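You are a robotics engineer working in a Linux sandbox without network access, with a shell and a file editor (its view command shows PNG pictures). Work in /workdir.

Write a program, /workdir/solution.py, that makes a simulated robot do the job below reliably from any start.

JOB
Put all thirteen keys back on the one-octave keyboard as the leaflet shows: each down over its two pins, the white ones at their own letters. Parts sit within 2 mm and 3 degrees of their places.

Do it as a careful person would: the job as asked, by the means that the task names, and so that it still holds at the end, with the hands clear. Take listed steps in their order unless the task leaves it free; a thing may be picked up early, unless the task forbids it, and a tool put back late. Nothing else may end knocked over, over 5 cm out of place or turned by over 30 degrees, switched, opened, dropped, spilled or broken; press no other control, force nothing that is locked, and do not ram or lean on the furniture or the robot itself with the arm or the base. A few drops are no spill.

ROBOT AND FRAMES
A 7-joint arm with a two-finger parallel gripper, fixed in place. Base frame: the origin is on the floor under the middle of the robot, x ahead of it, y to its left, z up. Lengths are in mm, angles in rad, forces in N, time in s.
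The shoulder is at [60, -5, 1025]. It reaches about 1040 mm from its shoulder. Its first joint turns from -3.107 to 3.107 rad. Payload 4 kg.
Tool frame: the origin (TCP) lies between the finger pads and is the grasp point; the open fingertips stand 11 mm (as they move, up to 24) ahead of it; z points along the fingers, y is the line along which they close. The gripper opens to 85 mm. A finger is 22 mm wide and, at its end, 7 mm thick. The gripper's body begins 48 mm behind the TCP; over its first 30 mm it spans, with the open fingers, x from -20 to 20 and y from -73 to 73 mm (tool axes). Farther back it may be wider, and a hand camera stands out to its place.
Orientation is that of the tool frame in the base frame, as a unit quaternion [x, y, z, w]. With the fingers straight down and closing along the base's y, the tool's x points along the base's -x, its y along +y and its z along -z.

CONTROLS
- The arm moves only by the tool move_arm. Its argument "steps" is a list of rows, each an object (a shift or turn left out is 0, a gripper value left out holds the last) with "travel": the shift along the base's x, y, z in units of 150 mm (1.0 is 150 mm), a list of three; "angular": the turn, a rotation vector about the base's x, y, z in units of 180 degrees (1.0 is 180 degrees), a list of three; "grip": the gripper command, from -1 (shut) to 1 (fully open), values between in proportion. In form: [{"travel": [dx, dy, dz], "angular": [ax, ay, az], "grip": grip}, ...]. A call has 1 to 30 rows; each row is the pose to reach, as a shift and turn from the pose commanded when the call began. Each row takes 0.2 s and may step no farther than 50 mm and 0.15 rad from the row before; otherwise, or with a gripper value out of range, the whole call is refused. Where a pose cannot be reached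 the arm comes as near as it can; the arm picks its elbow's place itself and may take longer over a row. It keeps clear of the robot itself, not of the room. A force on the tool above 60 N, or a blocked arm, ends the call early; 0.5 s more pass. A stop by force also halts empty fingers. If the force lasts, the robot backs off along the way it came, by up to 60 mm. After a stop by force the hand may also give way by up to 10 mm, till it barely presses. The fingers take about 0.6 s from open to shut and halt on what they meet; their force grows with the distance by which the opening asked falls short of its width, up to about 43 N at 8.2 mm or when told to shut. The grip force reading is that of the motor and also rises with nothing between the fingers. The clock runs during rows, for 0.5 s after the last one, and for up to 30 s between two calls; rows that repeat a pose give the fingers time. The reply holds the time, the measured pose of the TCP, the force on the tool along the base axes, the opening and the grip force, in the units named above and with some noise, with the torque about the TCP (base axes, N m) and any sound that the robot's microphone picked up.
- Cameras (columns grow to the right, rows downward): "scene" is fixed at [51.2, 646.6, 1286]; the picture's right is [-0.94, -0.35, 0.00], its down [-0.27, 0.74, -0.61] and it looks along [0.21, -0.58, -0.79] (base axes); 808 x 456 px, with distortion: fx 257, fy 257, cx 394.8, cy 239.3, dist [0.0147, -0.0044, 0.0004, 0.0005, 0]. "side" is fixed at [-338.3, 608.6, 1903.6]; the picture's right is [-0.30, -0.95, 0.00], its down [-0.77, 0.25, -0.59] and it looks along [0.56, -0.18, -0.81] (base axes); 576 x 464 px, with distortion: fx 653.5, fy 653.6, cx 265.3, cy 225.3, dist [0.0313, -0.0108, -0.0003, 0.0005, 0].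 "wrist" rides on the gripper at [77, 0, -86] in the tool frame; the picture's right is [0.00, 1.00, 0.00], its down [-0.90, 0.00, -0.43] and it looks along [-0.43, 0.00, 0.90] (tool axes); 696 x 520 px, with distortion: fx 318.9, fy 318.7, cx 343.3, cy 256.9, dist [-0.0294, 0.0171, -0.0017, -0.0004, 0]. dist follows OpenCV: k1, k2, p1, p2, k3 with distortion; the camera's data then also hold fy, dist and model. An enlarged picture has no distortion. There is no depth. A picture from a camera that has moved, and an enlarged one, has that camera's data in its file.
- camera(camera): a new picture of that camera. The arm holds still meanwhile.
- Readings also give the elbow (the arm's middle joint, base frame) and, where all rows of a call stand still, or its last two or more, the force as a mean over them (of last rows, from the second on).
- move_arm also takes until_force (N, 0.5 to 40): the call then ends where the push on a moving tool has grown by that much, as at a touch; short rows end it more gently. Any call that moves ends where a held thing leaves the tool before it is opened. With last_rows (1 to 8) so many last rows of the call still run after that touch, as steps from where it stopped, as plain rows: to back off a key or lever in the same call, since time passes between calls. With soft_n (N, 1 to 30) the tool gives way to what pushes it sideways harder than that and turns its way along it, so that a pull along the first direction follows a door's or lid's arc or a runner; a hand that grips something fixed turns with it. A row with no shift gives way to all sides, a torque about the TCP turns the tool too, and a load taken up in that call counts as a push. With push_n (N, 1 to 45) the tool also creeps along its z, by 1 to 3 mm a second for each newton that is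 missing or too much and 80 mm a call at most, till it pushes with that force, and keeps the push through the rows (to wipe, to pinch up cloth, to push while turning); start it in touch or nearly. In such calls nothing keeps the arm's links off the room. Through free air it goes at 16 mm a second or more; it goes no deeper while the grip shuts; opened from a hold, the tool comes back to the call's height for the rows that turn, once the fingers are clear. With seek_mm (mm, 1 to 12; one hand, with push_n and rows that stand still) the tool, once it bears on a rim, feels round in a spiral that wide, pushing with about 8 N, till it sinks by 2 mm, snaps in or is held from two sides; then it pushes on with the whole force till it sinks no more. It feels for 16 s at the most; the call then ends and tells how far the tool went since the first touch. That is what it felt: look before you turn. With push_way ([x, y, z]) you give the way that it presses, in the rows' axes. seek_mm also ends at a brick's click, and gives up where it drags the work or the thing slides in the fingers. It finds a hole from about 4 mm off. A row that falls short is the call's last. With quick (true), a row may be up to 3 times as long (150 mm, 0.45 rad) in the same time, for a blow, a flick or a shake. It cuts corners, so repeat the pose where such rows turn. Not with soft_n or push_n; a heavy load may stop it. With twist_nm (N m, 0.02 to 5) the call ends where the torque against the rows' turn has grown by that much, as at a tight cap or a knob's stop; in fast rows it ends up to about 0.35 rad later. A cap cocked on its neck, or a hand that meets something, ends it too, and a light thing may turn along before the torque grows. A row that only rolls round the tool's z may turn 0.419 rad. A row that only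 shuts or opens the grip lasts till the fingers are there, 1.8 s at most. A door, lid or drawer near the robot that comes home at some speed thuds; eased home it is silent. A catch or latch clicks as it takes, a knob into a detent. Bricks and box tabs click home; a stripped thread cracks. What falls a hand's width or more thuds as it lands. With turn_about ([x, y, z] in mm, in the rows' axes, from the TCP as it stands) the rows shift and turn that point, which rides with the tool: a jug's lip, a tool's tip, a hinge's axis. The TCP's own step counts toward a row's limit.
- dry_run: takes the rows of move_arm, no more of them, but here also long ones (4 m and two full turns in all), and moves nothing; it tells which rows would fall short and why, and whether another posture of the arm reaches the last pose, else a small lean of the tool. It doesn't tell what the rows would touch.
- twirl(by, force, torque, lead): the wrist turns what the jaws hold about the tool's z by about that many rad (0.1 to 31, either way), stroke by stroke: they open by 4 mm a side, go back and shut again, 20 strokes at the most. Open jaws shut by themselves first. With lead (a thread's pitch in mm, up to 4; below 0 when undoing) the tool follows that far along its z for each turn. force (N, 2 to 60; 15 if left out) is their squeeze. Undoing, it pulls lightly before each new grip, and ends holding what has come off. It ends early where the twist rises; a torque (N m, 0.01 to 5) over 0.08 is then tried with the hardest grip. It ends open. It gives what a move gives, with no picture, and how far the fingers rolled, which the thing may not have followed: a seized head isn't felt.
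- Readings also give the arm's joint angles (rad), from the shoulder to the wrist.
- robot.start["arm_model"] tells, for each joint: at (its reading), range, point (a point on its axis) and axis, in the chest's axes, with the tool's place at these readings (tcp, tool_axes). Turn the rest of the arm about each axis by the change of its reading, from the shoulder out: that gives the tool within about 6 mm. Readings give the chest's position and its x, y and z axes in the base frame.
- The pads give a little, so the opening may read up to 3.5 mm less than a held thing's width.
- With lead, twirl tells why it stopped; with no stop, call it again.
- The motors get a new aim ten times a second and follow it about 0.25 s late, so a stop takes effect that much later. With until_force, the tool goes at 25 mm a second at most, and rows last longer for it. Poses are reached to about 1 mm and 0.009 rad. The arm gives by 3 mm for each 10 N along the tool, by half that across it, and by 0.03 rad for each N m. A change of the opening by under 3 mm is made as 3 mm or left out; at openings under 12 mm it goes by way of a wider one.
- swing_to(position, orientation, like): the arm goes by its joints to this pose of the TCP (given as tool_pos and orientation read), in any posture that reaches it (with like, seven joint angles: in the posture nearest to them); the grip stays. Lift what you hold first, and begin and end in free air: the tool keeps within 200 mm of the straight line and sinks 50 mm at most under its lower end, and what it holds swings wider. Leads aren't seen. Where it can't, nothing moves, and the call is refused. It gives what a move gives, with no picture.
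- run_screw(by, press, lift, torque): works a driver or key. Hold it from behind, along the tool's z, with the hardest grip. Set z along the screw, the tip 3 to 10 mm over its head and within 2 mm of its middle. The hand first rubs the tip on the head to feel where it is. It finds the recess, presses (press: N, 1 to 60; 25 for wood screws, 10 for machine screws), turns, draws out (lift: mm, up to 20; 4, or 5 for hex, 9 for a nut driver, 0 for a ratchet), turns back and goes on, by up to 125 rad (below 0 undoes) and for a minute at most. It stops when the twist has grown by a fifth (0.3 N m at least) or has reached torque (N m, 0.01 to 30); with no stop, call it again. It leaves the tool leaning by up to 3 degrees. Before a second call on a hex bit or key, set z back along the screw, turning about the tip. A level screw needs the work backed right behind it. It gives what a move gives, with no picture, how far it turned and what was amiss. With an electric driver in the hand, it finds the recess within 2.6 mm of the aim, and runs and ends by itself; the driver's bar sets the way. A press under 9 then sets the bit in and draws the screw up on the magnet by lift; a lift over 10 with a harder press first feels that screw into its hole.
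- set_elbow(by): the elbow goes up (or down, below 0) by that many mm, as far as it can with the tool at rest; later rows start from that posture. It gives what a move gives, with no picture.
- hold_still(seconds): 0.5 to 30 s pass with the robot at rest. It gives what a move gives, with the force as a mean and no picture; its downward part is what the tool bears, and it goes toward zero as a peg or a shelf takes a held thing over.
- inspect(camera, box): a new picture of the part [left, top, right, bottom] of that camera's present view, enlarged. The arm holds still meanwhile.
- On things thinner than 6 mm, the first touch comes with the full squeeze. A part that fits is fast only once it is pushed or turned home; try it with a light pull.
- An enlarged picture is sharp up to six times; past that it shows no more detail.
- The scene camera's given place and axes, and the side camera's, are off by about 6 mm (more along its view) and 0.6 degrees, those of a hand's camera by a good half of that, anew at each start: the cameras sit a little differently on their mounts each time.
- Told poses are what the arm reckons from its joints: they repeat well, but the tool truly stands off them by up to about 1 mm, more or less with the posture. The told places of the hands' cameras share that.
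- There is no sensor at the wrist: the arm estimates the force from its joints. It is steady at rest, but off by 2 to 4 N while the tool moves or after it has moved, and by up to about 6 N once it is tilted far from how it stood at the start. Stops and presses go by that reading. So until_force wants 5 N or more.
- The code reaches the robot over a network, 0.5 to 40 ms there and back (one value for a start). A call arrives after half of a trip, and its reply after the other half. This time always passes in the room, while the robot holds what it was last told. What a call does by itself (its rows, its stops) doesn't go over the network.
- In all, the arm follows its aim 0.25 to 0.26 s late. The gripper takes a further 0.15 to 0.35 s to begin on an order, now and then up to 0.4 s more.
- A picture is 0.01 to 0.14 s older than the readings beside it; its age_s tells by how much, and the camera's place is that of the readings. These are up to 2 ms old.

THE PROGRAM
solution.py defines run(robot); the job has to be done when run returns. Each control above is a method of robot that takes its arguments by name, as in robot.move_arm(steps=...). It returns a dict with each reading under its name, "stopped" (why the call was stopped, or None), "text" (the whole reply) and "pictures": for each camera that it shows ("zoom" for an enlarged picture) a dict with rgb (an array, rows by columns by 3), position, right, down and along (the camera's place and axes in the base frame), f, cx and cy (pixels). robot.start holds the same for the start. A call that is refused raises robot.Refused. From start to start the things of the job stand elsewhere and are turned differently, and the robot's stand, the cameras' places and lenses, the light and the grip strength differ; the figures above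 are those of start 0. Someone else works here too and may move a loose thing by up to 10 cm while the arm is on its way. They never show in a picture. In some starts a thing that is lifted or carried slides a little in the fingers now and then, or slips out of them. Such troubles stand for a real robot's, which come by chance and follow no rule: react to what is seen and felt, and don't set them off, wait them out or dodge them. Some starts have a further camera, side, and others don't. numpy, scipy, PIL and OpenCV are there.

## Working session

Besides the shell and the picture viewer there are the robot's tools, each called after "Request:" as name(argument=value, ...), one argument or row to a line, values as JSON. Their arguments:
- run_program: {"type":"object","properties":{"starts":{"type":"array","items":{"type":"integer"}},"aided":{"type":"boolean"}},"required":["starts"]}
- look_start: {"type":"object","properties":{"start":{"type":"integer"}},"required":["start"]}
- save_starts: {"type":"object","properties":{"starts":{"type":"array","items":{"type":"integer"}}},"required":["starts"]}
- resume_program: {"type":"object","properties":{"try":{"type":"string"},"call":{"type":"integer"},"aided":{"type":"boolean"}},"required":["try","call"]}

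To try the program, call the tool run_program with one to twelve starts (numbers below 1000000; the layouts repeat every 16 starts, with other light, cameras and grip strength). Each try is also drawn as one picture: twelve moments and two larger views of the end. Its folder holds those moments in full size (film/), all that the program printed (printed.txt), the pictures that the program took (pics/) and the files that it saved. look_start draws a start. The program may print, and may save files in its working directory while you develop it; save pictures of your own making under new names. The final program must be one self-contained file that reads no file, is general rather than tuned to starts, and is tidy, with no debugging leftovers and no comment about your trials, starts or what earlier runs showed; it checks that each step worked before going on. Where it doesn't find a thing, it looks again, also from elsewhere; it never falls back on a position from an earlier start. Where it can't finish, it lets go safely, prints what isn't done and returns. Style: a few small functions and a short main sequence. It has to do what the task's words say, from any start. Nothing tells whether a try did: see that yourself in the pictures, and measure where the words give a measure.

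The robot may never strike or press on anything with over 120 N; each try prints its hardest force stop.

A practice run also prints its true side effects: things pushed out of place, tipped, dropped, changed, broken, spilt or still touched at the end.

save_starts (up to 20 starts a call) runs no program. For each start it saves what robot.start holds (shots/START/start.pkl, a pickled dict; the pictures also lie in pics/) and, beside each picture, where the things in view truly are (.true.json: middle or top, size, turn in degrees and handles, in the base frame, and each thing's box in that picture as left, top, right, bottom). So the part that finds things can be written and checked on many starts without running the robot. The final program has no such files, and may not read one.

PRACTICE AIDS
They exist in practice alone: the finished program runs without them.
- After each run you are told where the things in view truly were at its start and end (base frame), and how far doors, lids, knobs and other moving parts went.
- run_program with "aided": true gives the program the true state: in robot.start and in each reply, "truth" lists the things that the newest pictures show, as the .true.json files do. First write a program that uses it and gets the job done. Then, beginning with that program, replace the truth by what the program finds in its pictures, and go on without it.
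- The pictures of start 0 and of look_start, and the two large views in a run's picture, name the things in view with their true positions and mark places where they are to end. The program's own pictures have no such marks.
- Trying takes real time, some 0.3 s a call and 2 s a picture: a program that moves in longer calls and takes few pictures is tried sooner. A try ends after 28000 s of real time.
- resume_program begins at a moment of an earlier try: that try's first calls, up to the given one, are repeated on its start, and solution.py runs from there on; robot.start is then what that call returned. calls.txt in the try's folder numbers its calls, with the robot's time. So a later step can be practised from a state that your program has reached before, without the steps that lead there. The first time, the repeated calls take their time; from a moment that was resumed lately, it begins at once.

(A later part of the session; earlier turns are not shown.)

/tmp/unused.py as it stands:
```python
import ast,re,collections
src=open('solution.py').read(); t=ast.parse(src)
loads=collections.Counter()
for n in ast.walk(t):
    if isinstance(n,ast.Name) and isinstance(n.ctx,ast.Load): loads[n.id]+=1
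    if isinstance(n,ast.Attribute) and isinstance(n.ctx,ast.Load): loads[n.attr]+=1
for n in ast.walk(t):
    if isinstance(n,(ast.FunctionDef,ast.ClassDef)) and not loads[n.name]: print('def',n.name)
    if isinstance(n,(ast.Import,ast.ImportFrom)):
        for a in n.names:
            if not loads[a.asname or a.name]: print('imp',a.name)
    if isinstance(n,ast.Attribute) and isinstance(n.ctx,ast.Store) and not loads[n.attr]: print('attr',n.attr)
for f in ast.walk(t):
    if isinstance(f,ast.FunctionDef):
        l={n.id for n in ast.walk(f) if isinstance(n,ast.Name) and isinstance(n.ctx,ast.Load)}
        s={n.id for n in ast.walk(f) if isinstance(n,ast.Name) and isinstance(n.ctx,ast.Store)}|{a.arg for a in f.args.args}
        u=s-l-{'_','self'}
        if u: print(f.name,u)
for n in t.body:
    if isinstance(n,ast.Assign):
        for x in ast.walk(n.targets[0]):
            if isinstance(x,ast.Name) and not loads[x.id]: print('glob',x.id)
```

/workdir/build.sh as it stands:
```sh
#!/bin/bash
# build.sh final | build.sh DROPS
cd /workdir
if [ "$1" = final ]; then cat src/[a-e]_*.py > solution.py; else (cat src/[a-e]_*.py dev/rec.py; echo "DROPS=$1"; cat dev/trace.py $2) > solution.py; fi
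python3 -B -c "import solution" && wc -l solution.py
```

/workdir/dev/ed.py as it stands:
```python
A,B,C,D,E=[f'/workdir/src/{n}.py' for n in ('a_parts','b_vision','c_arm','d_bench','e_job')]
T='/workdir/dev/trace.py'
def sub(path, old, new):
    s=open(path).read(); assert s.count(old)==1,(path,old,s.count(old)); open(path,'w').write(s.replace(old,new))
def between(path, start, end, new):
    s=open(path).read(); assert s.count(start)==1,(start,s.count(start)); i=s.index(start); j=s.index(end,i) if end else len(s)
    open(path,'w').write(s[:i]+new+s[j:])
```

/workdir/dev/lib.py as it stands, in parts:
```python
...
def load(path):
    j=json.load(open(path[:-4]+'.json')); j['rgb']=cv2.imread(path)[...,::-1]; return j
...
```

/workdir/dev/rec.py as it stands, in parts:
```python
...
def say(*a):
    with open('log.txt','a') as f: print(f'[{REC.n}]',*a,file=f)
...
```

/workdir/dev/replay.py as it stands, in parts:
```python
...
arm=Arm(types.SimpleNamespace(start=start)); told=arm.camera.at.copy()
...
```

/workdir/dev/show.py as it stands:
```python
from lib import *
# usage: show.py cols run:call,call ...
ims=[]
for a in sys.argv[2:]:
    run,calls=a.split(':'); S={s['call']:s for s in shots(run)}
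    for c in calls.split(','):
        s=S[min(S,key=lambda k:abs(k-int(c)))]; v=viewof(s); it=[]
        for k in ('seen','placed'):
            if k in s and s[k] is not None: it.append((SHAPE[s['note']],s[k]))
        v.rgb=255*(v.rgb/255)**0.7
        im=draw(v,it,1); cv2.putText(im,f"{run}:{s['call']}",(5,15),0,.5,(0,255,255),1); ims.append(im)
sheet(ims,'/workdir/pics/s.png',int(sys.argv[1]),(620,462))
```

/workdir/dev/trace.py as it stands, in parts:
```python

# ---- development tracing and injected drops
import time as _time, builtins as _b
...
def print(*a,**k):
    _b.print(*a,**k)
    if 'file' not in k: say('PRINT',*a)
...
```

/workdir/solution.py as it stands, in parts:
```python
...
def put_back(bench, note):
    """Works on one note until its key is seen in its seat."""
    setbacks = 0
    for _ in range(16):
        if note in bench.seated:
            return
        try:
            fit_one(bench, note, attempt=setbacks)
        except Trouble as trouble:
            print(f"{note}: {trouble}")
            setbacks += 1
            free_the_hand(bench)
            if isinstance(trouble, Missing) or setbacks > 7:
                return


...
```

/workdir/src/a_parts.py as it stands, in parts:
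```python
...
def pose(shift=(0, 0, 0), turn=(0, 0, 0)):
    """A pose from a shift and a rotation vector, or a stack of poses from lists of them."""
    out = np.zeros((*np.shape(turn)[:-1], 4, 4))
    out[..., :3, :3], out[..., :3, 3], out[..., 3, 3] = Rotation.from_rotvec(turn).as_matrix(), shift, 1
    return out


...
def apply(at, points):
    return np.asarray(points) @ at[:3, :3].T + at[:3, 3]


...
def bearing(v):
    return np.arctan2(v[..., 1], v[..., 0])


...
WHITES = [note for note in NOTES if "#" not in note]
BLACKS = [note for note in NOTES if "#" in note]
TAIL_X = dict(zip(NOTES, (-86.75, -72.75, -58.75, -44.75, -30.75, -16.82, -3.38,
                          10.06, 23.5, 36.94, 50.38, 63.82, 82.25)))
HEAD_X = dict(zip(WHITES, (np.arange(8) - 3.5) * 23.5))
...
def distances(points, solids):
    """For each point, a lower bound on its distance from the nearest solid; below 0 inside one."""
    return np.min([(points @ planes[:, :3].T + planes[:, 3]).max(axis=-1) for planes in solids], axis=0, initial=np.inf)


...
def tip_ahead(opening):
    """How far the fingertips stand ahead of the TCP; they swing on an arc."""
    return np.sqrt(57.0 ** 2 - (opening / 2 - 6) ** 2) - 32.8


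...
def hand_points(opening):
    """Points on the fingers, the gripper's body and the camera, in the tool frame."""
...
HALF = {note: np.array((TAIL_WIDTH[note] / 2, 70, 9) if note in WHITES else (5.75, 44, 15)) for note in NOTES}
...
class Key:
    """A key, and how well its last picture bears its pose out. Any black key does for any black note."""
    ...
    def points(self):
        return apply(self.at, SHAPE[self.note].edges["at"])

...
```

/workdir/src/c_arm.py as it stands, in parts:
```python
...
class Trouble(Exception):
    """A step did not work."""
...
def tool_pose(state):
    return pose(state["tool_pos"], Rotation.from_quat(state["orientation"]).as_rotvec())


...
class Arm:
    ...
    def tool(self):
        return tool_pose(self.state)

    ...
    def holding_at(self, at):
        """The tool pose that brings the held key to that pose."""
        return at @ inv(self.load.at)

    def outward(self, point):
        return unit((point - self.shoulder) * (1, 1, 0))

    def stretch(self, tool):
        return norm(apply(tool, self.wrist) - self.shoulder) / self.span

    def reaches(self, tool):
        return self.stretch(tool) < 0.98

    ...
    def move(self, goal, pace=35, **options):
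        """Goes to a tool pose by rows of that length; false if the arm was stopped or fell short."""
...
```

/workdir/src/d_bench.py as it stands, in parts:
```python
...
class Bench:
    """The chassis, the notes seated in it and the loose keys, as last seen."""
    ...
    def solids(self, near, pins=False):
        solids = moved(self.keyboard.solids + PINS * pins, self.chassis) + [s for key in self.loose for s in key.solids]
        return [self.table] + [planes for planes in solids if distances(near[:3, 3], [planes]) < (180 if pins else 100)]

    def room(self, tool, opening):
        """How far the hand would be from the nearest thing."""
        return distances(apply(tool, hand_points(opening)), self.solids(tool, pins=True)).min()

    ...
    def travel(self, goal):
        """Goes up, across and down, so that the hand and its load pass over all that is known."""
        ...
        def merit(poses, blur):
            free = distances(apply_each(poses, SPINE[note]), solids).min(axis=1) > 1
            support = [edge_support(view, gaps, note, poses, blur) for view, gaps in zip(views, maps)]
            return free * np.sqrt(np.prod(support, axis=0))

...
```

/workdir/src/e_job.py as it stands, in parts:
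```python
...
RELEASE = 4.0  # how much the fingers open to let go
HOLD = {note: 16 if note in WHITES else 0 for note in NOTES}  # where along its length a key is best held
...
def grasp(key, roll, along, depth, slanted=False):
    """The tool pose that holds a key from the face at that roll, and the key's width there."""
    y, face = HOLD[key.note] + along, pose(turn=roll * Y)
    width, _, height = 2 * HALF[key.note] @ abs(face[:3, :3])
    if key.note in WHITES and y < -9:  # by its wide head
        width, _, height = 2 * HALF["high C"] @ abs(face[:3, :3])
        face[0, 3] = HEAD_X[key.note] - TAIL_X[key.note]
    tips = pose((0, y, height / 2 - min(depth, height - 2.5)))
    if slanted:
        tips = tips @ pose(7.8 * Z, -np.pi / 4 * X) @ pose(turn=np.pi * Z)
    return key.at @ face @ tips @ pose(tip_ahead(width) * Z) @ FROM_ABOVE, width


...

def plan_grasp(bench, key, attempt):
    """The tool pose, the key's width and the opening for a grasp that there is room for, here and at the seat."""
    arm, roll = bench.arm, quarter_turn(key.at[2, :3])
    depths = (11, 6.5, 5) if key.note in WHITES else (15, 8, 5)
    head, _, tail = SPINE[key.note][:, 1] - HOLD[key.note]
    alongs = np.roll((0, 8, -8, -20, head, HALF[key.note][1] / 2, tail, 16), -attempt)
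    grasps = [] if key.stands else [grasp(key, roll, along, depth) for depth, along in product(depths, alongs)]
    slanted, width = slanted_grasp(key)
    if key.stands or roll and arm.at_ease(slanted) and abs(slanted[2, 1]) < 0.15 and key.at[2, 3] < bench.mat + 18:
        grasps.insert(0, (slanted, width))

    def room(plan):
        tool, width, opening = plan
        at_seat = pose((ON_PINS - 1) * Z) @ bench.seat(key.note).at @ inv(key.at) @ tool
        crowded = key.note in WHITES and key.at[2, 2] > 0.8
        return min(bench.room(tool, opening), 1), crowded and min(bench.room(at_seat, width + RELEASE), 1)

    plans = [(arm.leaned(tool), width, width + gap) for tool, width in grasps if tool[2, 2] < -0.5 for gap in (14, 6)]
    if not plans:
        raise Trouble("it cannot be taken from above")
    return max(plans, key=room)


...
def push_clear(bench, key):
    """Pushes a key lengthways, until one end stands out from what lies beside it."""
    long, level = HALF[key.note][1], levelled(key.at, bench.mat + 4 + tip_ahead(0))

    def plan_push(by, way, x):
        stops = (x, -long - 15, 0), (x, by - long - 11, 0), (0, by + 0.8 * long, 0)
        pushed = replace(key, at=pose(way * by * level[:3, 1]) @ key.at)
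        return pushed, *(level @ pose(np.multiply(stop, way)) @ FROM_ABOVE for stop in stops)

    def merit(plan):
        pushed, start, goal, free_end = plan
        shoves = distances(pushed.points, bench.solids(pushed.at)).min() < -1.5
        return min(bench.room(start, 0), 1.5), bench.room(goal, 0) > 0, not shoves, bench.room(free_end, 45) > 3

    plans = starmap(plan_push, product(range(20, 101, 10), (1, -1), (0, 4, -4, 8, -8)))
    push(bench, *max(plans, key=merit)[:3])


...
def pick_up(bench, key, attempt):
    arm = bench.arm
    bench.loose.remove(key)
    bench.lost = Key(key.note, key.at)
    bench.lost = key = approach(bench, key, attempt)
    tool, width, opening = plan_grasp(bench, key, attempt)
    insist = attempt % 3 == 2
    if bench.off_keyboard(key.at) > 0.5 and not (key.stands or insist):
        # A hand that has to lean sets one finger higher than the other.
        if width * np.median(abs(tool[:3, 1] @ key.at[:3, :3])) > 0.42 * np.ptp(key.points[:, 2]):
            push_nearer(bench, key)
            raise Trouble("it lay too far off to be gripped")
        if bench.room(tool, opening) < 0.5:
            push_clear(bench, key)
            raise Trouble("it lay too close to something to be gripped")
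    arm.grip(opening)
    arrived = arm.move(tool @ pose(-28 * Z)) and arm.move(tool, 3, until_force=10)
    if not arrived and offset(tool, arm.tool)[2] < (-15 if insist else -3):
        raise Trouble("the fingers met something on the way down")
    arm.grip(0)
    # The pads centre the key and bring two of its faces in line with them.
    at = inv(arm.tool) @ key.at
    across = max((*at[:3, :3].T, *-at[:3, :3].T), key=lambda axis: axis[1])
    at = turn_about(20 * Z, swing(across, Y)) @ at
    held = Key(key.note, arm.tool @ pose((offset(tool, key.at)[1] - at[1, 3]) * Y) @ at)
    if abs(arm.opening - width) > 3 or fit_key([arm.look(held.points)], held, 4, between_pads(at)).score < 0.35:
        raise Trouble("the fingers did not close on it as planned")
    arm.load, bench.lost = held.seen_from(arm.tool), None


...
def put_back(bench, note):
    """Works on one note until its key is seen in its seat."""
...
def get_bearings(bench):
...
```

```bash
cd /workdir/dev; cat > t.py <<'E'
from replay import *
f=open('/workdir/runs/041_start20025/rec.pkl','rb'); n=0; seen=None
while True:
    try: name,kw,o=pickle.load(f)
    except EOFError: break
    if name=='note':
        seen=kw.get('seen',seen); continue
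    if name=='start': continue
    n+=1
    if n in (31,32,51,88,89,90,101,102,118,119,135,136,152,153):
        T=tool_pose(o); P=apply(T,hand_points(o['gripper_width'])); H=hand_points(o['gripper_width'])
        print(n,name[:4],'w',o['gripper_width'],'F',o['ft_force'],'low',P[H[:,1]>0,2].min().round(1),P[H[:,1]<0,2].min().round(1),'tip in key',apply(inv(seen)@T,tip_ahead(o['gripper_width'])*Z).round(1),'z',T[2,:3],o['stopped'],round(arm.stretch(T),3))
E
python3 t.py; python3 show.py 3 041_start20025:26,45,86 >/dev/null
```

```text
31 move w 0.0 F [-1.9, -0.8, 0.7] low 747.7 752.6 tip in key [ 9.4 -0.2 36.1] z [-0.35 -0.46 -0.81] None 0.98
32 move w 0.0 F [-0.1, 0.8, 0.4] low 748.6 752.3 tip in key [  8.6  -0.2 -17.4] z [-0.3  -0.35 -0.89] None 0.977
51 move w 0.0 F [-0.1, -0.9, 3.9] low 750.6 753.0 tip in key [  9.5  -0.3 -18.2] z [-0.3  -0.23 -0.92] None 0.98
88 move w 44.4 F [-1.5, 1.3, 0.6] low 766.2 769.6 tip in key [25.1 41.7 -2.2] z [-0.25 -0.07 -0.97] None 0.971
89 move w 44.4 F [-1.0, 0.5, 1.0] low 739.7 743.1 tip in key [-1.4 35.1 -0.5] z [-0.25 -0.07 -0.97] None 0.979
90 move w 19.6 F [-0.8, 1.1, 1.9] low 739.7 741.4 tip in key [-2.2 33.9 -0.5] z [-0.25 -0.06 -0.96] None 0.979
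101 move w 44.0 F [0.4, -0.1, 2.1] low 739.7 743.7 tip in key [-1.1 35.7 -0.1] z [-0.25 -0.08 -0.96] None 0.979
102 move w 19.6 F [-0.5, 1.7, 2.4] low 739.9 742.1 tip in key [-1.8 34.6 -0.5] z [-0.26 -0.08 -0.96] None 0.977
118 move w 44.4 F [-0.2, 0.2, 2.1] low 739.7 744.3 tip in key [-0.6 35.4 -0.1] z [-0.26 -0.09 -0.96] None 0.979
119 move w 19.6 F [-0.8, 0.2, 3.6] low 740.1 742.6 tip in key [-1.2 34.7  0.4] z [-0.27 -0.1  -0.96] None 0.975
135 move w 44.4 F [-1.6, 0.3, 2.0] low 739.5 744.9 tip in key [-0.5 35.5 -0.5] z [-0.26 -0.11 -0.96] None 0.978
136 move w 19.6 F [-1.3, 0.3, 3.9] low 739.8 742.7 tip in key [-1.4 34.4  0. ] z [-0.26 -0.11 -0.96] None 0.979
152 move w 44.0 F [-0.9, 1.3, 1.8] low 739.5 745.6 tip in key [ 0.3 23.4  0.7] z [-0.31 -0.12 -0.94] None 0.976
153 move w 30.8 F [0.0, -1.1, 2.2] low 739.5 743.9 tip in key [-0.5 22.7  0.5] z [-0.31 -0.12 -0.94] None 0.976Traceback (most recent call last):
  File "/workdir/dev/show.py", line 7, in <module>
    s=S[min(S,key=lambda k:abs(k-int(c)))]; v=viewof(s); it=[]
                                              ~~~~~~^^^
  File "/workdir/dev/lib.py", line 38, in viewof
    def viewof(s): return View(s['pic'],s['tool']@s['mount'],moved(gripper_solids(s['w']),s['tool']))
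                                        ~~~~~~~~~^~~~~~~~~~~
ValueError: matmul: Input operand 1 does not have enough dimensions (has 0, gufunc core with signature (n?,k),(k,m?)->(n?,m?) requires 1)
```

View /workdir/pics/s.png

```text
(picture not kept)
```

```bash
cd /workdir; cat > /tmp/e.py <<'EOF'
exec(open('/workdir/dev/ed.py').read())
sub(E,'''    y, face = HOLD[key.note] + along, pose(turn=roll * Y)
    width, _, height = 2 * HALF[key.note] @ abs(face[:3, :3])
    if key.note in WHITES and y < -9:  # by its wide head
        width, _, height = 2 * HALF["high C"] @ abs(face[:3, :3])
        face[0, 3] = HEAD_X[key.note] - TAIL_X[key.note]
    tips =''','''    y, face, half = HOLD[key.note] + along, pose(turn=roll * Y), HALF[key.note]
    if key.note in WHITES and y < -9:  # by its wide head
        half, face[0, 3] = HALF["high C"], HEAD_X[key.note] - TAIL_X[key.note]
    if key.note in BLACKS and y > 33:  # by its low tail
        half, face[2, 3] = half - 5.5 * Z, -5.5
    width, _, height = 2 * half @ abs(face[:3, :3])
    tips =''')
sub(E,'''def plan_grasp(''','''def askew(key, tool, width):
    """Whether a leaning hand would set one finger too much higher on the key than the other."""
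    return width * np.median(abs(tool[:3, 1] @ key.at[:3, :3])) > np.ptp(key.points[:, 2]) / 2


def plan_grasp(''')
sub(E,'''    def room(plan):
''','''    def merit(plan):
''')
sub(E,'''        return min(bench.room(tool, opening), 1), crowded and min(bench.room(at_seat, width + RELEASE), 1)
''','''        room_at_seat = crowded and min(bench.room(at_seat, width + RELEASE), 1)
        return min(bench.room(tool, opening), 1), room_at_seat, not askew(key, tool, width)
''')
sub(E,"max(plans, key=room)","max(plans, key=merit)")
sub(E,'''        # A hand that has to lean sets one finger higher than the other.
        if width * np.median(abs(tool[:3, 1] @ key.at[:3, :3])) > 0.42 * np.ptp(key.points[:, 2]):
''','''        if askew(key, tool, width):
''')
sub(E,'''        return min(bench.room(start, 0), 1.5), bench.room(goal, 0) > 0, not shoves, bench.room(free_end, 45) > 3
''','''        return (min(bench.room(start, 0), 1.5), bench.room(goal, 0) > 0, not shoves,
                bench.room(free_end, 45) > 3, -max(bench.arm.stretch(free_end), 1))
''')
EOF
python3 /tmp/e.py
cat > dev/far.py <<'E'

# injected: black keys are tipped over at the far corners
_lower3=lower_onto_pins; _far=[]; _spots=[]
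def lower_onto_pins(bench,note):
    arm=bench.arm; rng=np.random.default_rng(int(abs(arm.tool[:3,3].sum())*10))
    if note in _far or len(bench.loose)>2: return _lower3(bench,note)
    _far.append(note)
    for _ in range(500):
        p=_spots[rng.integers(2)]; out=arm.outward(p); p=p+out*rng.uniform(20,110)+np.cross(Z,out)*rng.uniform(-30,30)
        at=pose(p,(bearing(out)+rng.uniform(-.9,.9)+np.pi*rng.integers(2))*Z)
        at=at@pose(turn=-.6*np.sign(at[:3,0]@out)*Y); k=Key(note,at); k.at[2,3]+=bench.mat+2-k.points[:,2].min()
        if distances(k.points,bench.solids(k.at)[1:]).min()>50 and arm.reaches(arm.holding_at(k.at)) and norm((p-arm.shoulder)[:2])>800: break
    bench.travel(arm.holding_at(pose(30*Z)@k.at)); arm.move(arm.holding_at(k.at),4,until_force=10)
    say('INJECT',note,'r',round(norm((p-arm.shoulder)[:2])))
    bench.lost,arm.load=Key(note,k.at),None
    raise Trouble('injected drop')
def _run(robot):
    b=Bench(Arm(robot)); get_bearings(b)
    _spots.extend(k.at[:3,3] for k in sorted((k for k in b.loose if k.note in BLACKS),key=lambda k:-norm(k.at[:3,3]-b.arm.shoulder))[:2])
    b.loose=[k for k in b.loose if k.note in BLACKS]+[k for k in b.loose if k.note in WHITES]
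    for n in WHITES+BLACKS: put_back(b,n)
    print(b.to_do)
E
./build.sh 0 dev/far.py
```

```text
1444 solution.py
```

Request:
run_program(
  starts=[21009,21015,21017],
  aided=true,
)

```text
start 21009: the program ran to its end; ended at 1065 s after 762 calls; force stops 0; side effects: none; picture: runs/042_start21009/film.png
truly, at the start (base frame, mm): keyboard chassis middle [475.0, 470.0, 764.0], turned 56.0 degrees; white key middle [557.0, 273.0, 755.0], turned -45.0 degrees; white key middle [245.0, 585.0, 755.0], turned -45.0 degrees; white key middle [631.0, 199.0, 755.0], turned -45.0 degrees; white key middle [171.0, 659.0, 755.0], turned -45.0 degrees; white key middle [281.0, 549.0, 755.0], turned -45.0 degrees; white key middle [594.0, 236.0, 755.0], turned -45.0 degrees; white key middle [208.0, 622.0, 755.0], turned -45.0 degrees; white key middle [520.0, 310.0, 755.0], turned -45.0 degrees; black key middle [301.0, 740.0, 761.0], turned -45.0 degrees; black key middle [344.0, 697.0, 761.0], turned -45.0 degrees; black key middle [386.0, 655.0, 761.0], turned -45.0 degrees; black key middle [637.0, 404.0, 761.0], turned -45.0 degrees; black key middle [683.0, 358.0, 761.0], turned -45.0 degrees
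truly, at the end (base frame, mm): keyboard chassis middle [475.0, 470.0, 764.0], turned 56.0 degrees; white key middle [443.0, 393.0, 775.0], turned 56.0 degrees; white key middle [456.0, 412.0, 775.0], turned 56.0 degrees; white key middle [470.0, 432.0, 775.0], turned 56.0 degrees; white key middle [483.0, 451.0, 775.0], turned 56.0 degrees; white key middle [496.0, 470.0, 775.0], turned 56.0 degrees; white key middle [509.0, 490.0, 775.0], turned 56.0 degrees; white key middle [522.0, 509.0, 775.0], turned 56.0 degrees; white key middle [535.0, 529.0, 775.0], turned 56.0 degrees; black key middle [482.0, 494.0, 781.0], turned 56.0 degrees; black key middle [467.0, 472.0, 781.0], turned 55.0 degrees; black key middle [444.0, 438.0, 781.0], turned 56.0 degrees; black key middle [427.0, 415.0, 781.0], turned 56.0 degrees; black key middle [496.0, 517.0, 781.0], turned 56.0 degrees; work mat middle [447.0, 475.0, 743.0], turned -45.0 degrees; leaflet middle [635.0, 718.0, 873.0], turned -48.0 degrees
A: the fingers did not close on it as planned
A: it is no longer where it was seen
F#: injected drop
F#: it lay too far off to be gripped
F#: it is no longer where it was seen
F#: it lay too far off to be gripped
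F#: it lay too close to something to be gripped
F#: the fingers did not close on it as planned
F#: it has to be gripped anew
G#: injected drop
A#: injected drop
A#: it lay too far off to be gripped
[]

start 21015: the program ran to its end; ended at 837 s after 608 calls; force stops 0; side effects: none; picture: runs/042_start21015/film.png
truly, at the start (base frame, mm): keyboard chassis middle [469.0, 472.0, 764.0], turned -131.0 degrees; white key middle [557.0, 273.0, 755.0], turned -45.0 degrees; white key middle [245.0, 585.0, 755.0], turned -45.0 degrees; white key middle [636.0, 144.0, 754.0], turned -57.0 degrees; white key middle [171.0, 659.0, 755.0], turned -45.0 degrees; white key middle [281.0, 549.0, 755.0], turned -45.0 degrees; white key middle [594.0, 236.0, 755.0], turned -45.0 degrees; white key middle [208.0, 622.0, 755.0], turned -45.0 degrees; white key middle [520.0, 310.0, 755.0], turned -45.0 degrees; black key middle [301.0, 740.0, 761.0], turned -45.0 degrees; black key middle [344.0, 697.0, 761.0], turned -45.0 degrees; black key middle [386.0, 655.0, 761.0], turned -45.0 degrees; black key middle [637.0, 404.0, 761.0], turned -45.0 degrees; black key middle [683.0, 358.0, 761.0], turned -45.0 degrees
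truly, at the end (base frame, mm): keyboard chassis middle [469.0, 472.0, 764.0], turned -131.0 degrees; white key middle [509.0, 546.0, 775.0], turned -131.0 degrees; white key middle [494.0, 528.0, 775.0], turned -131.0 degrees; white key middle [479.0, 510.0, 775.0], turned -131.0 degrees; white key middle [463.0, 492.0, 775.0], turned -131.0 degrees; white key middle [448.0, 475.0, 775.0], turned -131.0 degrees; white key middle [433.0, 457.0, 775.0], turned -131.0 degrees; white key middle [417.0, 439.0, 775.0], turned -131.0 degrees; white key middle [402.0, 421.0, 775.0], turned -131.0 degrees; black key middle [460.0, 449.0, 781.0], turned -131.0 degrees; black key middle [477.0, 469.0, 781.0], turned -131.0 degrees; black key middle [504.0, 500.0, 781.0], turned -131.0 degrees; black key middle [523.0, 522.0, 781.0], turned -131.0 degrees; black key middle [443.0, 428.0, 781.0], turned -131.0 degrees; work mat middle [447.0, 475.0, 743.0], turned -45.0 degrees; leaflet middle [646.0, 705.0, 873.0], turned -51.0 degrees
F#: injected drop
G#: injected drop
A#: injected drop
[]

start 21017: the program ran to its end; ended at 1134 s after 804 calls; force stops 0; side effects: none; picture: runs/042_start21017/film.png
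truly, at the start (base frame, mm): keyboard chassis middle [482.0, 414.0, 764.0], turned -142.0 degrees; white key middle [593.0, 238.0, 755.0], turned -45.0 degrees; white key middle [280.0, 550.0, 755.0], turned -45.0 degrees; white key middle [666.0, 164.0, 755.0], turned -45.0 degrees; white key middle [206.0, 624.0, 755.0], turned -45.0 degrees; white key middle [317.0, 513.0, 755.0], turned -45.0 degrees; white key middle [629.0, 201.0, 755.0], turned -45.0 degrees; white key middle [243.0, 587.0, 755.0], turned -45.0 degrees; white key middle [556.0, 274.0, 755.0], turned -45.0 degrees; black key middle [289.0, 739.0, 761.0], turned -86.0 degrees; black key middle [379.0, 662.0, 761.0], turned -45.0 degrees; black key middle [421.0, 619.0, 761.0], turned -45.0 degrees; black key middle [672.0, 368.0, 761.0], turned -45.0 degrees; black key middle [718.0, 322.0, 761.0], turned -45.0 degrees
truly, at the end (base frame, mm): keyboard chassis middle [482.0, 414.0, 764.0], turned -142.0 degrees; white key middle [536.0, 479.0, 775.0], turned -142.0 degrees; white key middle [517.0, 465.0, 775.0], turned -142.0 degrees; white key middle [498.0, 449.0, 775.0], turned -142.0 degrees; white key middle [480.0, 435.0, 775.0], turned -142.0 degrees; white key middle [461.0, 421.0, 775.0], turned -142.0 degrees; white key middle [443.0, 406.0, 775.0], turned -142.0 degrees; white key middle [425.0, 392.0, 775.0], turned -142.0 degrees; white key middle [406.0, 377.0, 775.0], turned -142.0 degrees; black key middle [468.0, 393.0, 781.0], turned -142.0 degrees; black key middle [489.0, 409.0, 781.0], turned -142.0 degrees; black key middle [522.0, 435.0, 781.0], turned -142.0 degrees; black key middle [544.0, 452.0, 781.0], turned -142.0 degrees; black key middle [447.0, 376.0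, 781.0], turned -142.0 degrees; work mat middle [482.0, 440.0, 743.0], turned -45.0 degrees; leaflet middle [656.0, 672.0, 873.0], turned -45.0 degrees
F#: injected drop
F#: it lay too far off to be gripped
F#: it is no longer where it was seen
F#: it lay too far off to be gripped
F#: it is no longer where it was seen
F#: it slipped out of the fingers
F#: it has to be gripped anew
G#: injected drop
G#: it does not go onto its pins
A#: injected drop
[]
```

```bash
cd /workdir; for d in $(ls -d runs/* | tail -3); do echo $d; sed -n '/INJECT/,$p' $d/log.txt | grep -E "INJECT|PRINT|NEARER|NUDGE|UNWIND|#.*\[.*(short|reach|force)|ROUND 25|placed" | grep -v "injected drop" | cut -c1-135; done
```

```text
runs/042_start21009
[320] INJECT F# r 839
[344] ROUND 25 C# 0.78 [409.8 771.  746.8] yaw -141.8 pitch 0.9 roll -90.7 err 1 6s
[354] NEARER C# 0.90 [409.9 771.8 745.7] yaw -141.7 pitch 0.3 roll -90.8 err 14 [393.5 753.6 776.6] None
[354] PRINT F#: it lay too far off to be gripped
[366] PRINT F#: it is no longer where it was seen
[390] ROUND 25 C# 0.73 [397.1 764.7 744.9] yaw -135.0 pitch 0.4 roll -91.1 err 2 6s
[400]    # move_arm ["stopped in row 7: the force on the tool changed by as much as was asked; the commanded pose now lies on the row's
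[400] NEARER C# 0.79 [397.1 764.5 745.7] yaw -134.9 pitch 0.3 roll -91.1 err 3 [406.5 768.5 780.6] stopped in row 7: the force on the t
[400] PRINT F#: it lay too far off to be gripped
[414] NUDGE C# [201.71 231.96 123.43] by [ 1.77 99.98]
[414] PRINT F#: it lay too close to something to be gripped
[426] PRINT F#: the fingers did not close on it as planned
[452]    # move_arm ["stopped in row 17: the force on the tool changed by as much as was asked; the commanded pose now lies on the row'
[524] PRINT F#: it has to be gripped anew
[558] placed F# True True 0.78 [ 0.15 -0.22  0.68  0.22 -0.25 -0.27]
[571] INJECT G# r 891
[597]    # move_arm ["stopped in row 7: the force on the tool changed by as much as was asked; the commanded pose now lies on the row's
[611] placed G# True True 0.91 [-0.12 -0.28  0.71 -0.01  0.37  0.15]
[625] INJECT A# r 843
[650] ROUND 25 C# 0.98 [365.7 769.6 752.5] yaw -80.8 pitch 0.0 roll 88.3 err 1 6s
[660] NEARER C# 0.96 [365.4 770.6 750.6] yaw -80.3 pitch -1.3 roll 88.9 err 47 [365.7 745.9 774.5] None
[660] PRINT A#: it lay too far off to be gripped
[762] placed A# True True 0.89 [ 0.08 -0.04  0.22  0.31  0.44 -0.04]
[762] PRINT []
runs/042_start21015
[309] INJECT F# r 891
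[341] placed F# True True 0.91 [ 0.13 -0.12  0.09 -0.06 -0.1   0.03]
[355] INJECT G# r 810
[380] ROUND 25 C# 0.96 [310.8 748.8 753.3] yaw -96.9 pitch 0.8 roll 87.0 err 2 6s
[472] placed G# True True 0.96 [ 0.14  0.08 -0.19  0.17  0.41 -0.1 ]
[486] INJECT A# r 807
[510] ROUND 25 C# 0.97 [275.3 758.  752.5] yaw -132.8 pitch 0.5 roll 88.4 err 1 6s
[526]    # move_arm ["stopped in row 17: the force on the tool changed by as much as was asked; the commanded pose now lies on the row'
[608] placed A# True True 0.93 [ 0.06  0.29  0.35  0.25  0.43 -0.13]
[608] PRINT []
runs/042_start21017
[308] INJECT F# r 871
[330] ROUND 25 C# 0.88 [304.6 830.6 745.8] yaw -106.1 pitch -0.3 roll 88.8 err 1 6s
[340] NEARER C# 0.90 [304.6 830.5 745.8] yaw -106.2 pitch 0.1 roll 88.4 err 21 [297.4 805.2 775.1] None
[340] PRINT F#: it lay too far off to be gripped
[348] PRINT F#: it is no longer where it was seen
[371] ROUND 25 C# 0.92 [298.8 807.6 745.4] yaw -88.9 pitch -1.3 roll 88.6 err 1 6s
[381] NEARER C# 0.90 [298.7 808.1 745.1] yaw -89.1 pitch -1.7 roll 89.7 err 8 [297.1 782.9 775. ] None
[381] PRINT F#: it lay too far off to be gripped
[389] PRINT F#: it is no longer where it was seen
[413] ROUND 25 C# 0.94 [298.7 801.  746.7] yaw -77.8 pitch -0.4 roll 88.3 err 1 6s
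[429]    # move_arm ["stopped in row 15: the force on the tool changed by as much as was asked; the commanded pose now lies on the row'
[429] PRINT F#: it slipped out of the fingers
[449] ROUND 25 C# 0.87 [623.9 227.2 752. ] yaw 171.8 pitch -0.1 roll 90.6 err 0 6s
[498] UNWIND [ 0.13  0.96 -0.84  2.11  0.66 -0.08  0.53] [ 1.03  0.3  -0.03  1.25  0.01  1.59 -0.01]
[513] PRINT F#: it has to be gripped anew
[548] placed F# True True 0.93 [ 0.08  0.04 -0.6  -0.5  -0.15 -0.09]
[562] INJECT G# r 873
[587] ROUND 25 C# 0.96 [319.1 843.7 755.7] yaw 54.2 pitch -0.1 roll -0.1 err 1 5s
[605]    # move_arm ["stopped in row 8: the force on the tool changed by as much as was asked; the commanded pose now lies on the row's
[612]    # move_arm ["stopped in row 8: the force on the tool changed by as much as was asked; the commanded pose now lies on the row's
[619]    # move_arm ["stopped in row 8: the force on the tool changed by as much as was asked; the commanded pose now lies on the row's
[626]    # move_arm ["stopped in row 8: the force on the tool changed by as much as was asked; the commanded pose now lies on the row's
[633]    # move_arm ["stopped in row 7: the force on the tool changed by as much as was asked; the commanded pose now lies on the row's
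[640]    # move_arm ["stopped in row 7: the force on the tool changed by as much as was asked; the commanded pose now lies on the row's
[640] PRINT G#: it does not go onto its pins
[675] placed G# True True 0.87 [ 0.05 -0.2   0.43  0.22  0.17 -0.04]
[689] INJECT A# r 802
[712] ROUND 25 C# 0.97 [307.6 751.9 753.1] yaw -127.6 pitch 0.6 roll 88.1 err 1 6s
[804] placed A# True True 0.91 [ 0.12 -0.06 -0.1  -0.02  0.4   0.17]
[804] PRINT []
```

```bash
cd /workdir; cat > /tmp/e.py <<'EOF'
exec(open('/workdir/dev/ed.py').read())
sub(E,"        half, face[2, 3] = half - 5.5 * Z, -5.5\n","        half, face[2, 3], depth = half - 5.5 * Z, -5.5, min(depth, 7.5)\n")
sub(E,"    for _ in range(16):\n","    for _ in range(24):\n")
sub(E,"setbacks > 7","setbacks > 11")
EOF
python3 /tmp/e.py; ./build.sh final; grep -c '.\{121,\}' solution.py; python3 /tmp/unused.py | grep -v -E "__init__|def run"; mkdir -p old/v8; cp src/*.py solution.py old/v8/; md5sum solution.py
```

```text
1326 solution.py
0
41a7c6399147db647a15e15fa262c27f  solution.py
```

Request:
run_program(
  starts=[30000,30017,30034,30051,30068,30085,30102,30119],
  aided=false,
)

```text
start 30000: the program ran to its end; ended at 495 s after 420 calls; force stops 0; side effects: none; picture: runs/043_start30000/film.png
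truly, at the start (base frame, mm): keyboard chassis middle [530.0, 417.0, 764.0], turned -45.0 degrees; white key middle [628.0, 202.0, 755.0], turned -45.0 degrees; white key middle [315.0, 515.0, 755.0], turned -45.0 degrees; white key middle [710.0, 88.0, 755.0], turned -31.0 degrees; white key middle [197.0, 666.0, 752.0], turned 48.0 degrees; white key middle [352.0, 478.0, 755.0], turned -45.0 degrees; white key middle [665.0, 165.0, 755.0], turned -45.0 degrees; white key middle [279.0, 552.0, 755.0], turned -45.0 degrees; white key middle [591.0, 239.0, 755.0], turned -45.0 degrees; black key middle [372.0, 669.0, 761.0], turned -45.0 degrees; black key middle [414.0, 626.0, 761.0], turned -45.0 degrees; black key middle [457.0, 584.0, 761.0], turned -45.0 degrees; black key middle [708.0, 333.0, 761.0], turned -45.0 degrees; black key middle [754.0, 287.0, 761.0], turned -45.0 degrees; work mat middle [518.0, 404.0, 743.0], turned -45.0 degrees
truly, at the end (base frame, mm): keyboard chassis middle [530.0, 417.0, 764.0], turned -45.0 degrees; white key middle [459.0, 463.0, 775.0], turned -45.0 degrees; white key middle [476.0, 446.0, 775.0], turned -45.0 degrees; white key middle [492.0, 429.0, 775.0], turned -45.0 degrees; white key middle [509.0, 413.0, 775.0], turned -45.0 degrees; white key middle [526.0, 397.0, 775.0], turned -45.0 degrees; white key middle [542.0, 380.0, 775.0], turned -45.0 degrees; white key middle [560.0, 363.0, 775.0], turned -45.0 degrees; white key middle [576.0, 346.0, 775.0], turned -45.0 degrees; black key middle [571.0, 388.0, 781.0], turned -45.0 degrees; black key middle [534.0, 425.0, 781.0], turned -45.0 degrees; black key middle [485.0, 474.0, 781.0], turned -45.0 degrees; black key middle [504.0, 454.0, 781.0], turned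 -45.0 degrees; black key middle [553.0, 406.0, 781.0], turned -45.0 degrees; work mat middle [518.0, 404.0, 743.0], turned -45.0 degrees; leaflet middle [700.0, 648.0, 873.0], turned -54.0 degrees
All thirteen keys are in their seats.

start 30017: the program ran to its end; ended at 513 s after 420 calls; force stops 0; side effects: none; picture: runs/043_start30017/film.png
truly, at the start (base frame, mm): keyboard chassis middle [475.0, 470.0, 764.0], turned 56.0 degrees; white key middle [557.0, 273.0, 755.0], turned -45.0 degrees; white key middle [245.0, 585.0, 755.0], turned -45.0 degrees; white key middle [631.0, 199.0, 755.0], turned -45.0 degrees; white key middle [171.0, 659.0, 755.0], turned -45.0 degrees; white key middle [281.0, 549.0, 755.0], turned -45.0 degrees; white key middle [594.0, 236.0, 755.0], turned -45.0 degrees; white key middle [208.0, 622.0, 755.0], turned -45.0 degrees; white key middle [520.0, 310.0, 755.0], turned -45.0 degrees; black key middle [301.0, 740.0, 761.0], turned -45.0 degrees; black key middle [344.0, 697.0, 761.0], turned -45.0 degrees; black key middle [386.0, 655.0, 761.0], turned -45.0 degrees; black key middle [637.0, 404.0, 761.0], turned -45.0 degrees; black key middle [683.0, 358.0, 761.0], turned -45.0 degrees; work mat middle [447.0, 475.0, 743.0], turned -45.0 degrees
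truly, at the end (base frame, mm): keyboard chassis middle [475.0, 470.0, 764.0], turned 56.0 degrees; white key middle [443.0, 392.0, 775.0], turned 56.0 degrees; white key middle [457.0, 411.0, 775.0], turned 56.0 degrees; white key middle [470.0, 431.0, 775.0], turned 56.0 degrees; white key middle [483.0, 450.0, 775.0], turned 56.0 degrees; white key middle [496.0, 470.0, 775.0], turned 56.0 degrees; white key middle [510.0, 490.0, 775.0], turned 56.0 degrees; white key middle [523.0, 509.0, 775.0], turned 56.0 degrees; white key middle [536.0, 529.0, 775.0], turned 56.0 degrees; black key middle [496.0, 516.0, 781.0], turned 56.0 degrees; black key middle [482.0, 494.0, 781.0], turned 56.0 degrees; black key middle [443.0, 438.0, 781.0], turned 56.0 degrees; black key middle [427.0, 415.0, 781.0], turned 56.0 degrees; black key middle [466.0, 472.0, 781.0], turned 55.0 degrees; work mat middle [447.0, 475.0, 743.0], turned -45.0 degrees; leaflet middle [628.0, 713.0, 873.0], turned -46.0 degrees
All thirteen keys are in their seats.

start 30034: the program ran to its end; ended at 772 s after 609 calls; force stops 0; side effects: none; picture: runs/043_start30034/film.png
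truly, at the start (base frame, mm): keyboard chassis middle [495.0, 453.0, 764.0], turned -45.0 degrees; white key middle [593.0, 238.0, 755.0], turned -45.0 degrees; white key middle [280.0, 550.0, 755.0], turned -45.0 degrees; white key middle [666.0, 164.0, 755.0], turned -45.0 degrees; white key middle [181.0, 718.0, 752.0], turned 23.0 degrees; white key middle [317.0, 513.0, 755.0], turned -45.0 degrees; white key middle [629.0, 201.0, 755.0], turned -45.0 degrees; white key middle [243.0, 587.0, 755.0], turned -45.0 degrees; white key middle [556.0, 274.0, 755.0], turned -45.0 degrees; black key middle [337.0, 704.0, 761.0], turned -45.0 degrees; black key middle [379.0, 662.0, 761.0], turned -45.0 degrees; black key middle [421.0, 619.0, 761.0], turned -45.0 degrees; black key middle [672.0, 368.0, 761.0], turned -45.0 degrees; black key middle [718.0, 322.0, 761.0], turned -45.0 degrees; work mat middle [482.0, 440.0, 743.0], turned -45.0 degrees
truly, at the end (base frame, mm): keyboard chassis middle [495.0, 453.0, 764.0], turned -45.0 degrees; white key middle [424.0, 498.0, 775.0], turned -45.0 degrees; white key middle [441.0, 481.0, 775.0], turned -45.0 degrees; white key middle [458.0, 465.0, 775.0], turned -45.0 degrees; white key middle [474.0, 448.0, 775.0], turned -45.0 degrees; white key middle [490.0, 432.0, 775.0], turned -45.0 degrees; white key middle [507.0, 415.0, 775.0], turned -45.0 degrees; white key middle [524.0, 398.0, 775.0], turned -45.0 degrees; white key middle [540.0, 382.0, 775.0], turned -45.0 degrees; black key middle [536.0, 423.0, 781.0], turned -45.0 degrees; black key middle [498.0, 461.0, 781.0], turned -45.0 degrees; black key middle [449.0, 510.0, 781.0], turned -45.0 degrees; black key middle [469.0, 490.0, 781.0], turned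 -45.0 degrees; black key middle [517.0, 442.0, 781.0], turned -45.0 degrees; work mat middle [482.0, 440.0, 743.0], turned -45.0 degrees; leaflet middle [656.0, 669.0, 873.0], turned -49.0 degrees
A: it slipped out of the fingers
high C: it is no longer where it was seen
high C: it does not go onto its pins
All thirteen keys are in their seats.

start 30051: the program ran to its end; ended at 712 s after 554 calls; force stops 0; side effects: none; picture: runs/043_start30051/film.png
truly, at the start (base frame, mm): keyboard chassis middle [404.0, 386.0, 764.0], turned -46.0 degrees; white key middle [499.0, 170.0, 755.0], turned -46.0 degrees; white key middle [190.0, 486.0, 755.0], turned -46.0 degrees; white key middle [572.0, 95.0, 755.0], turned -46.0 degrees; white key middle [118.0, 708.0, 749.0], turned 107.0 degrees; white key middle [227.0, 448.0, 755.0], turned -46.0 degrees; white key middle [536.0, 132.0, 755.0], turned -46.0 degrees; white key middle [154.0, 523.0, 755.0], turned -46.0 degrees; white key middle [463.0, 207.0, 755.0], turned -46.0 degrees; black key middle [249.0, 639.0, 761.0], turned -46.0 degrees; black key middle [291.0, 596.0, 761.0], turned -46.0 degrees; black key middle [332.0, 553.0, 761.0], turned -46.0 degrees; black key middle [581.0, 299.0, 761.0], turned -46.0 degrees; black key middle [626.0, 253.0, 761.0], turned -46.0 degrees
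truly, at the end (base frame, mm): keyboard chassis middle [402.0, 389.0, 764.0], turned -47.0 degrees; white key middle [333.0, 437.0, 775.0], turned -47.0 degrees; white key middle [349.0, 420.0, 775.0], turned -47.0 degrees; white key middle [365.0, 403.0, 775.0], turned -47.0 degrees; white key middle [381.0, 386.0, 775.0], turned -47.0 degrees; white key middle [397.0, 369.0, 775.0], turned -47.0 degrees; white key middle [413.0, 352.0, 775.0], turned -47.0 degrees; white key middle [429.0, 334.0, 775.0], turned -47.0 degrees; white key middle [445.0, 317.0, 775.0], turned -47.0 degrees; black key middle [442.0, 358.0, 781.0], turned -47.0 degrees; black key middle [406.0, 397.0, 781.0], turned -47.0 degrees; black key middle [358.0, 448.0, 781.0], turned -47.0 degrees; black key middle [377.0, 428.0, 781.0], turned -47.0 degrees; black key middle [424.0, 378.0, 781.0], turned -47.0 degrees; work mat middle [391.0, 373.0, 743.0], turned -46.0 degrees; leaflet middle [616.0, 607.0, 873.0], turned -48.0 degrees
high C: it is no longer where it was seen
high C: it is no longer where it was seen
All thirteen keys are in their seats.

start 30068: the program ran to its end; ended at 529 s after 429 calls; force stops 0; side effects: none; picture: runs/043_start30068/film.png
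truly, at the start (base frame, mm): keyboard chassis middle [387.0, 298.0, 764.0], turned -158.0 degrees; white key middle [511.0, 101.0, 755.0], turned -44.0 degrees; white key middle [192.0, 407.0, 755.0], turned -44.0 degrees; white key middle [594.0, -15.0, 755.0], turned -11.0 degrees; white key middle [106.0, 500.0, 755.0], turned -66.0 degrees; white key middle [230.0, 371.0, 755.0], turned -44.0 degrees; white key middle [549.0, 65.0, 755.0], turned -44.0 degrees; white key middle [155.0, 443.0, 755.0], turned -44.0 degrees; white key middle [474.0, 137.0, 755.0], turned -44.0 degrees; black key middle [245.0, 562.0, 761.0], turned -44.0 degrees; black key middle [289.0, 521.0, 761.0], turned -44.0 degrees; black key middle [332.0, 479.0, 761.0], turned -44.0 degrees; black key middle [589.0, 234.0, 761.0], turned -44.0 degrees; black key middle [635.0, 189.0, 761.0], turned -44.0 degrees; work mat middle [397.0, 301.0, 743.0], turned -44.0 degrees
truly, at the end (base frame, mm): keyboard chassis middle [387.0, 298.0, 764.0], turned -158.0 degrees; white key middle [457.0, 345.0, 775.0], turned -158.0 degrees; white key middle [435.0, 336.0, 775.0], turned -158.0 degrees; white key middle [413.0, 328.0, 775.0], turned -158.0 degrees; white key middle [392.0, 318.0, 775.0], turned -158.0 degrees; white key middle [370.0, 310.0, 775.0], turned -158.0 degrees; white key middle [348.0, 302.0, 775.0], turned -158.0 degrees; white key middle [326.0, 293.0, 775.0], turned -159.0 degrees; white key middle [304.0, 284.0, 775.0], turned -159.0 degrees; black key middle [343.0, 271.0, 781.0], turned -158.0 degrees; black key middle [368.0, 281.0, 781.0], turned -159.0 degrees; black key middle [432.0, 307.0, 781.0], turned -158.0 degrees; black key middle [458.0, 317.0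, 781.0], turned -159.0 degrees; black key middle [393.0, 291.0, 781.0], turned -159.0 degrees; work mat middle [397.0, 301.0, 743.0], turned -44.0 degrees; leaflet middle [588.0, 549.0, 873.0], turned -45.0 degrees
high C: the fingers did not close on it as planned
high C: it is no longer where it was seen
All thirteen keys are in their seats.

start 30085: the program ran to its end; ended at 500 s after 411 calls; force stops 0; side effects: none; picture: runs/043_start30085/film.png
truly, at the start (base frame, mm): keyboard chassis middle [513.0, 372.0, 764.0], turned -128.0 degrees; white key middle [649.0, 171.0, 755.0], turned -45.0 degrees; white key middle [334.0, 481.0, 755.0], turned -45.0 degrees; white key middle [715.0, 40.0, 755.0], turned 8.0 degrees; white key middle [259.0, 554.0, 755.0], turned -45.0 degrees; white key middle [371.0, 444.0, 755.0], turned -45.0 degrees; white key middle [686.0, 134.0, 755.0], turned -45.0 degrees; white key middle [296.0, 517.0, 755.0], turned -45.0 degrees; white key middle [612.0, 207.0, 755.0], turned -45.0 degrees; black key middle [389.0, 635.0, 761.0], turned -45.0 degrees; black key middle [432.0, 593.0, 761.0], turned -45.0 degrees; black key middle [474.0, 551.0, 761.0], turned -45.0 degrees; black key middle [722.0, 305.0, 761.0], turned 72.0 degrees; black key middle [774.0, 257.0, 761.0], turned -45.0 degrees; work mat middle [537.0, 372.0, 743.0], turned -45.0 degrees
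truly, at the end (base frame, mm): keyboard chassis middle [513.0, 372.0, 764.0], turned -128.0 degrees; white key middle [549.0, 448.0, 775.0], turned -128.0 degrees; white key middle [535.0, 430.0, 775.0], turned -128.0 degrees; white key middle [520.0, 411.0, 775.0], turned -128.0 degrees; white key middle [506.0, 393.0, 775.0], turned -128.0 degrees; white key middle [492.0, 374.0, 775.0], turned -128.0 degrees; white key middle [478.0, 355.0, 775.0], turned -128.0 degrees; white key middle [462.0, 336.0, 775.0], turned -128.0 degrees; white key middle [448.0, 318.0, 775.0], turned -128.0 degrees; black key middle [505.0, 348.0, 781.0], turned -128.0 degrees; black key middle [546.0, 403.0, 781.0], turned -127.0 degrees; black key middle [564.0, 425.0, 781.0], turned -128.0 degrees; black key middle [521.0, 370.0, 781.0], turned -128.0 degrees; black key middle [489.0, 327.0, 781.0], turned -127.0 degrees; work mat middle [537.0, 372.0, 743.0], turned -45.0 degrees; leaflet middle [740.0, 620.0, 873.0], turned -50.0 degrees
All thirteen keys are in their seats.

start 30102: the program ran to its end; ended at 520 s after 428 calls; force stops 0; side effects: none; picture: runs/043_start30102/film.png
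truly, at the start (base frame, mm): keyboard chassis middle [394.0, 393.0, 764.0], turned 46.0 degrees; white key middle [557.0, 202.0, 755.0], turned -45.0 degrees; white key middle [245.0, 515.0, 755.0], turned -45.0 degrees; white key middle [631.0, 129.0, 755.0], turned -45.0 degrees; white key middle [171.0, 588.0, 755.0], turned -45.0 degrees; white key middle [281.0, 478.0, 755.0], turned -45.0 degrees; white key middle [594.0, 165.0, 755.0], turned -45.0 degrees; white key middle [208.0, 552.0, 755.0], turned -45.0 degrees; white key middle [528.0, 249.0, 755.0], turned -51.0 degrees; black key middle [301.0, 669.0, 761.0], turned -45.0 degrees; black key middle [344.0, 626.0, 761.0], turned -45.0 degrees; black key middle [386.0, 584.0, 761.0], turned -45.0 degrees; black key middle [618.0, 353.0, 761.0], turned -119.0 degrees; black key middle [683.0, 287.0, 761.0], turned -45.0 degrees; work mat middle [447.0, 404.0, 743.0], turned -45.0 degrees
truly, at the end (base frame, mm): keyboard chassis middle [394.0, 393.0, 764.0], turned 46.0 degrees; white key middle [350.0, 321.0, 775.0], turned 46.0 degrees; white key middle [366.0, 338.0, 775.0], turned 46.0 degrees; white key middle [383.0, 355.0, 775.0], turned 46.0 degrees; white key middle [399.0, 372.0, 775.0], turned 46.0 degrees; white key middle [415.0, 389.0, 775.0], turned 46.0 degrees; white key middle [431.0, 406.0, 775.0], turned 46.0 degrees; white key middle [448.0, 423.0, 775.0], turned 46.0 degrees; white key middle [464.0, 440.0, 775.0], turned 46.0 degrees; black key middle [405.0, 416.0, 781.0], turned 46.0 degrees; black key middle [386.0, 396.0, 781.0], turned 46.0 degrees; black key middle [339.0, 346.0, 781.0], turned 46.0 degrees; black key middle [357.0, 366.0, 781.0], turned 46.0 degrees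; black key middle [423.0, 435.0, 781.0], turned 46.0 degrees; work mat middle [447.0, 404.0, 743.0], turned -45.0 degrees; leaflet middle [639.0, 618.0, 873.0], turned -40.0 degrees
G: the fingers did not close on it as planned
G: it is no longer where it was seen
All thirteen keys are in their seats.

start 30119: the program ran to its end; ended at 483 s after 407 calls; force stops 0; side effects: none; picture: runs/043_start30119/film.png
truly, at the start (base frame, mm): keyboard chassis middle [469.0, 472.0, 764.0], turned -131.0 degrees; white key middle [557.0, 273.0, 755.0], turned -45.0 degrees; white key middle [245.0, 585.0, 755.0], turned -45.0 degrees; white key middle [636.0, 144.0, 754.0], turned -57.0 degrees; white key middle [171.0, 659.0, 755.0], turned -45.0 degrees; white key middle [281.0, 549.0, 755.0], turned -45.0 degrees; white key middle [594.0, 236.0, 755.0], turned -45.0 degrees; white key middle [208.0, 622.0, 755.0], turned -45.0 degrees; white key middle [520.0, 310.0, 755.0], turned -45.0 degrees; black key middle [301.0, 740.0, 761.0], turned -45.0 degrees; black key middle [344.0, 697.0, 761.0], turned -45.0 degrees; black key middle [386.0, 655.0, 761.0], turned -45.0 degrees; black key middle [637.0, 404.0, 761.0], turned -45.0 degrees; black key middle [683.0, 358.0, 761.0], turned -45.0 degrees
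truly, at the end (base frame, mm): keyboard chassis middle [469.0, 472.0, 764.0], turned -131.0 degrees; white key middle [510.0, 546.0, 775.0], turned -131.0 degrees; white key middle [494.0, 529.0, 775.0], turned -131.0 degrees; white key middle [479.0, 510.0, 775.0], turned -131.0 degrees; white key middle [464.0, 493.0, 775.0], turned -131.0 degrees; white key middle [448.0, 476.0, 775.0], turned -131.0 degrees; white key middle [433.0, 457.0, 775.0], turned -131.0 degrees; white key middle [417.0, 439.0, 775.0], turned -131.0 degrees; white key middle [402.0, 421.0, 775.0], turned -131.0 degrees; black key middle [442.0, 429.0, 781.0], turned -131.0 degrees; black key middle [460.0, 449.0, 781.0], turned -131.0 degrees; black key middle [505.0, 501.0, 781.0], turned -131.0 degrees; black key middle [523.0, 522.0, 781.0], turned -131.0 degrees; black key middle [478.0, 469.0, 781.0], turned -131.0 degrees; work mat middle [447.0, 475.0, 743.0], turned -45.0 degrees; leaflet middle [646.0, 705.0, 873.0], turned -51.0 degrees
All thirteen keys are in their seats.
```

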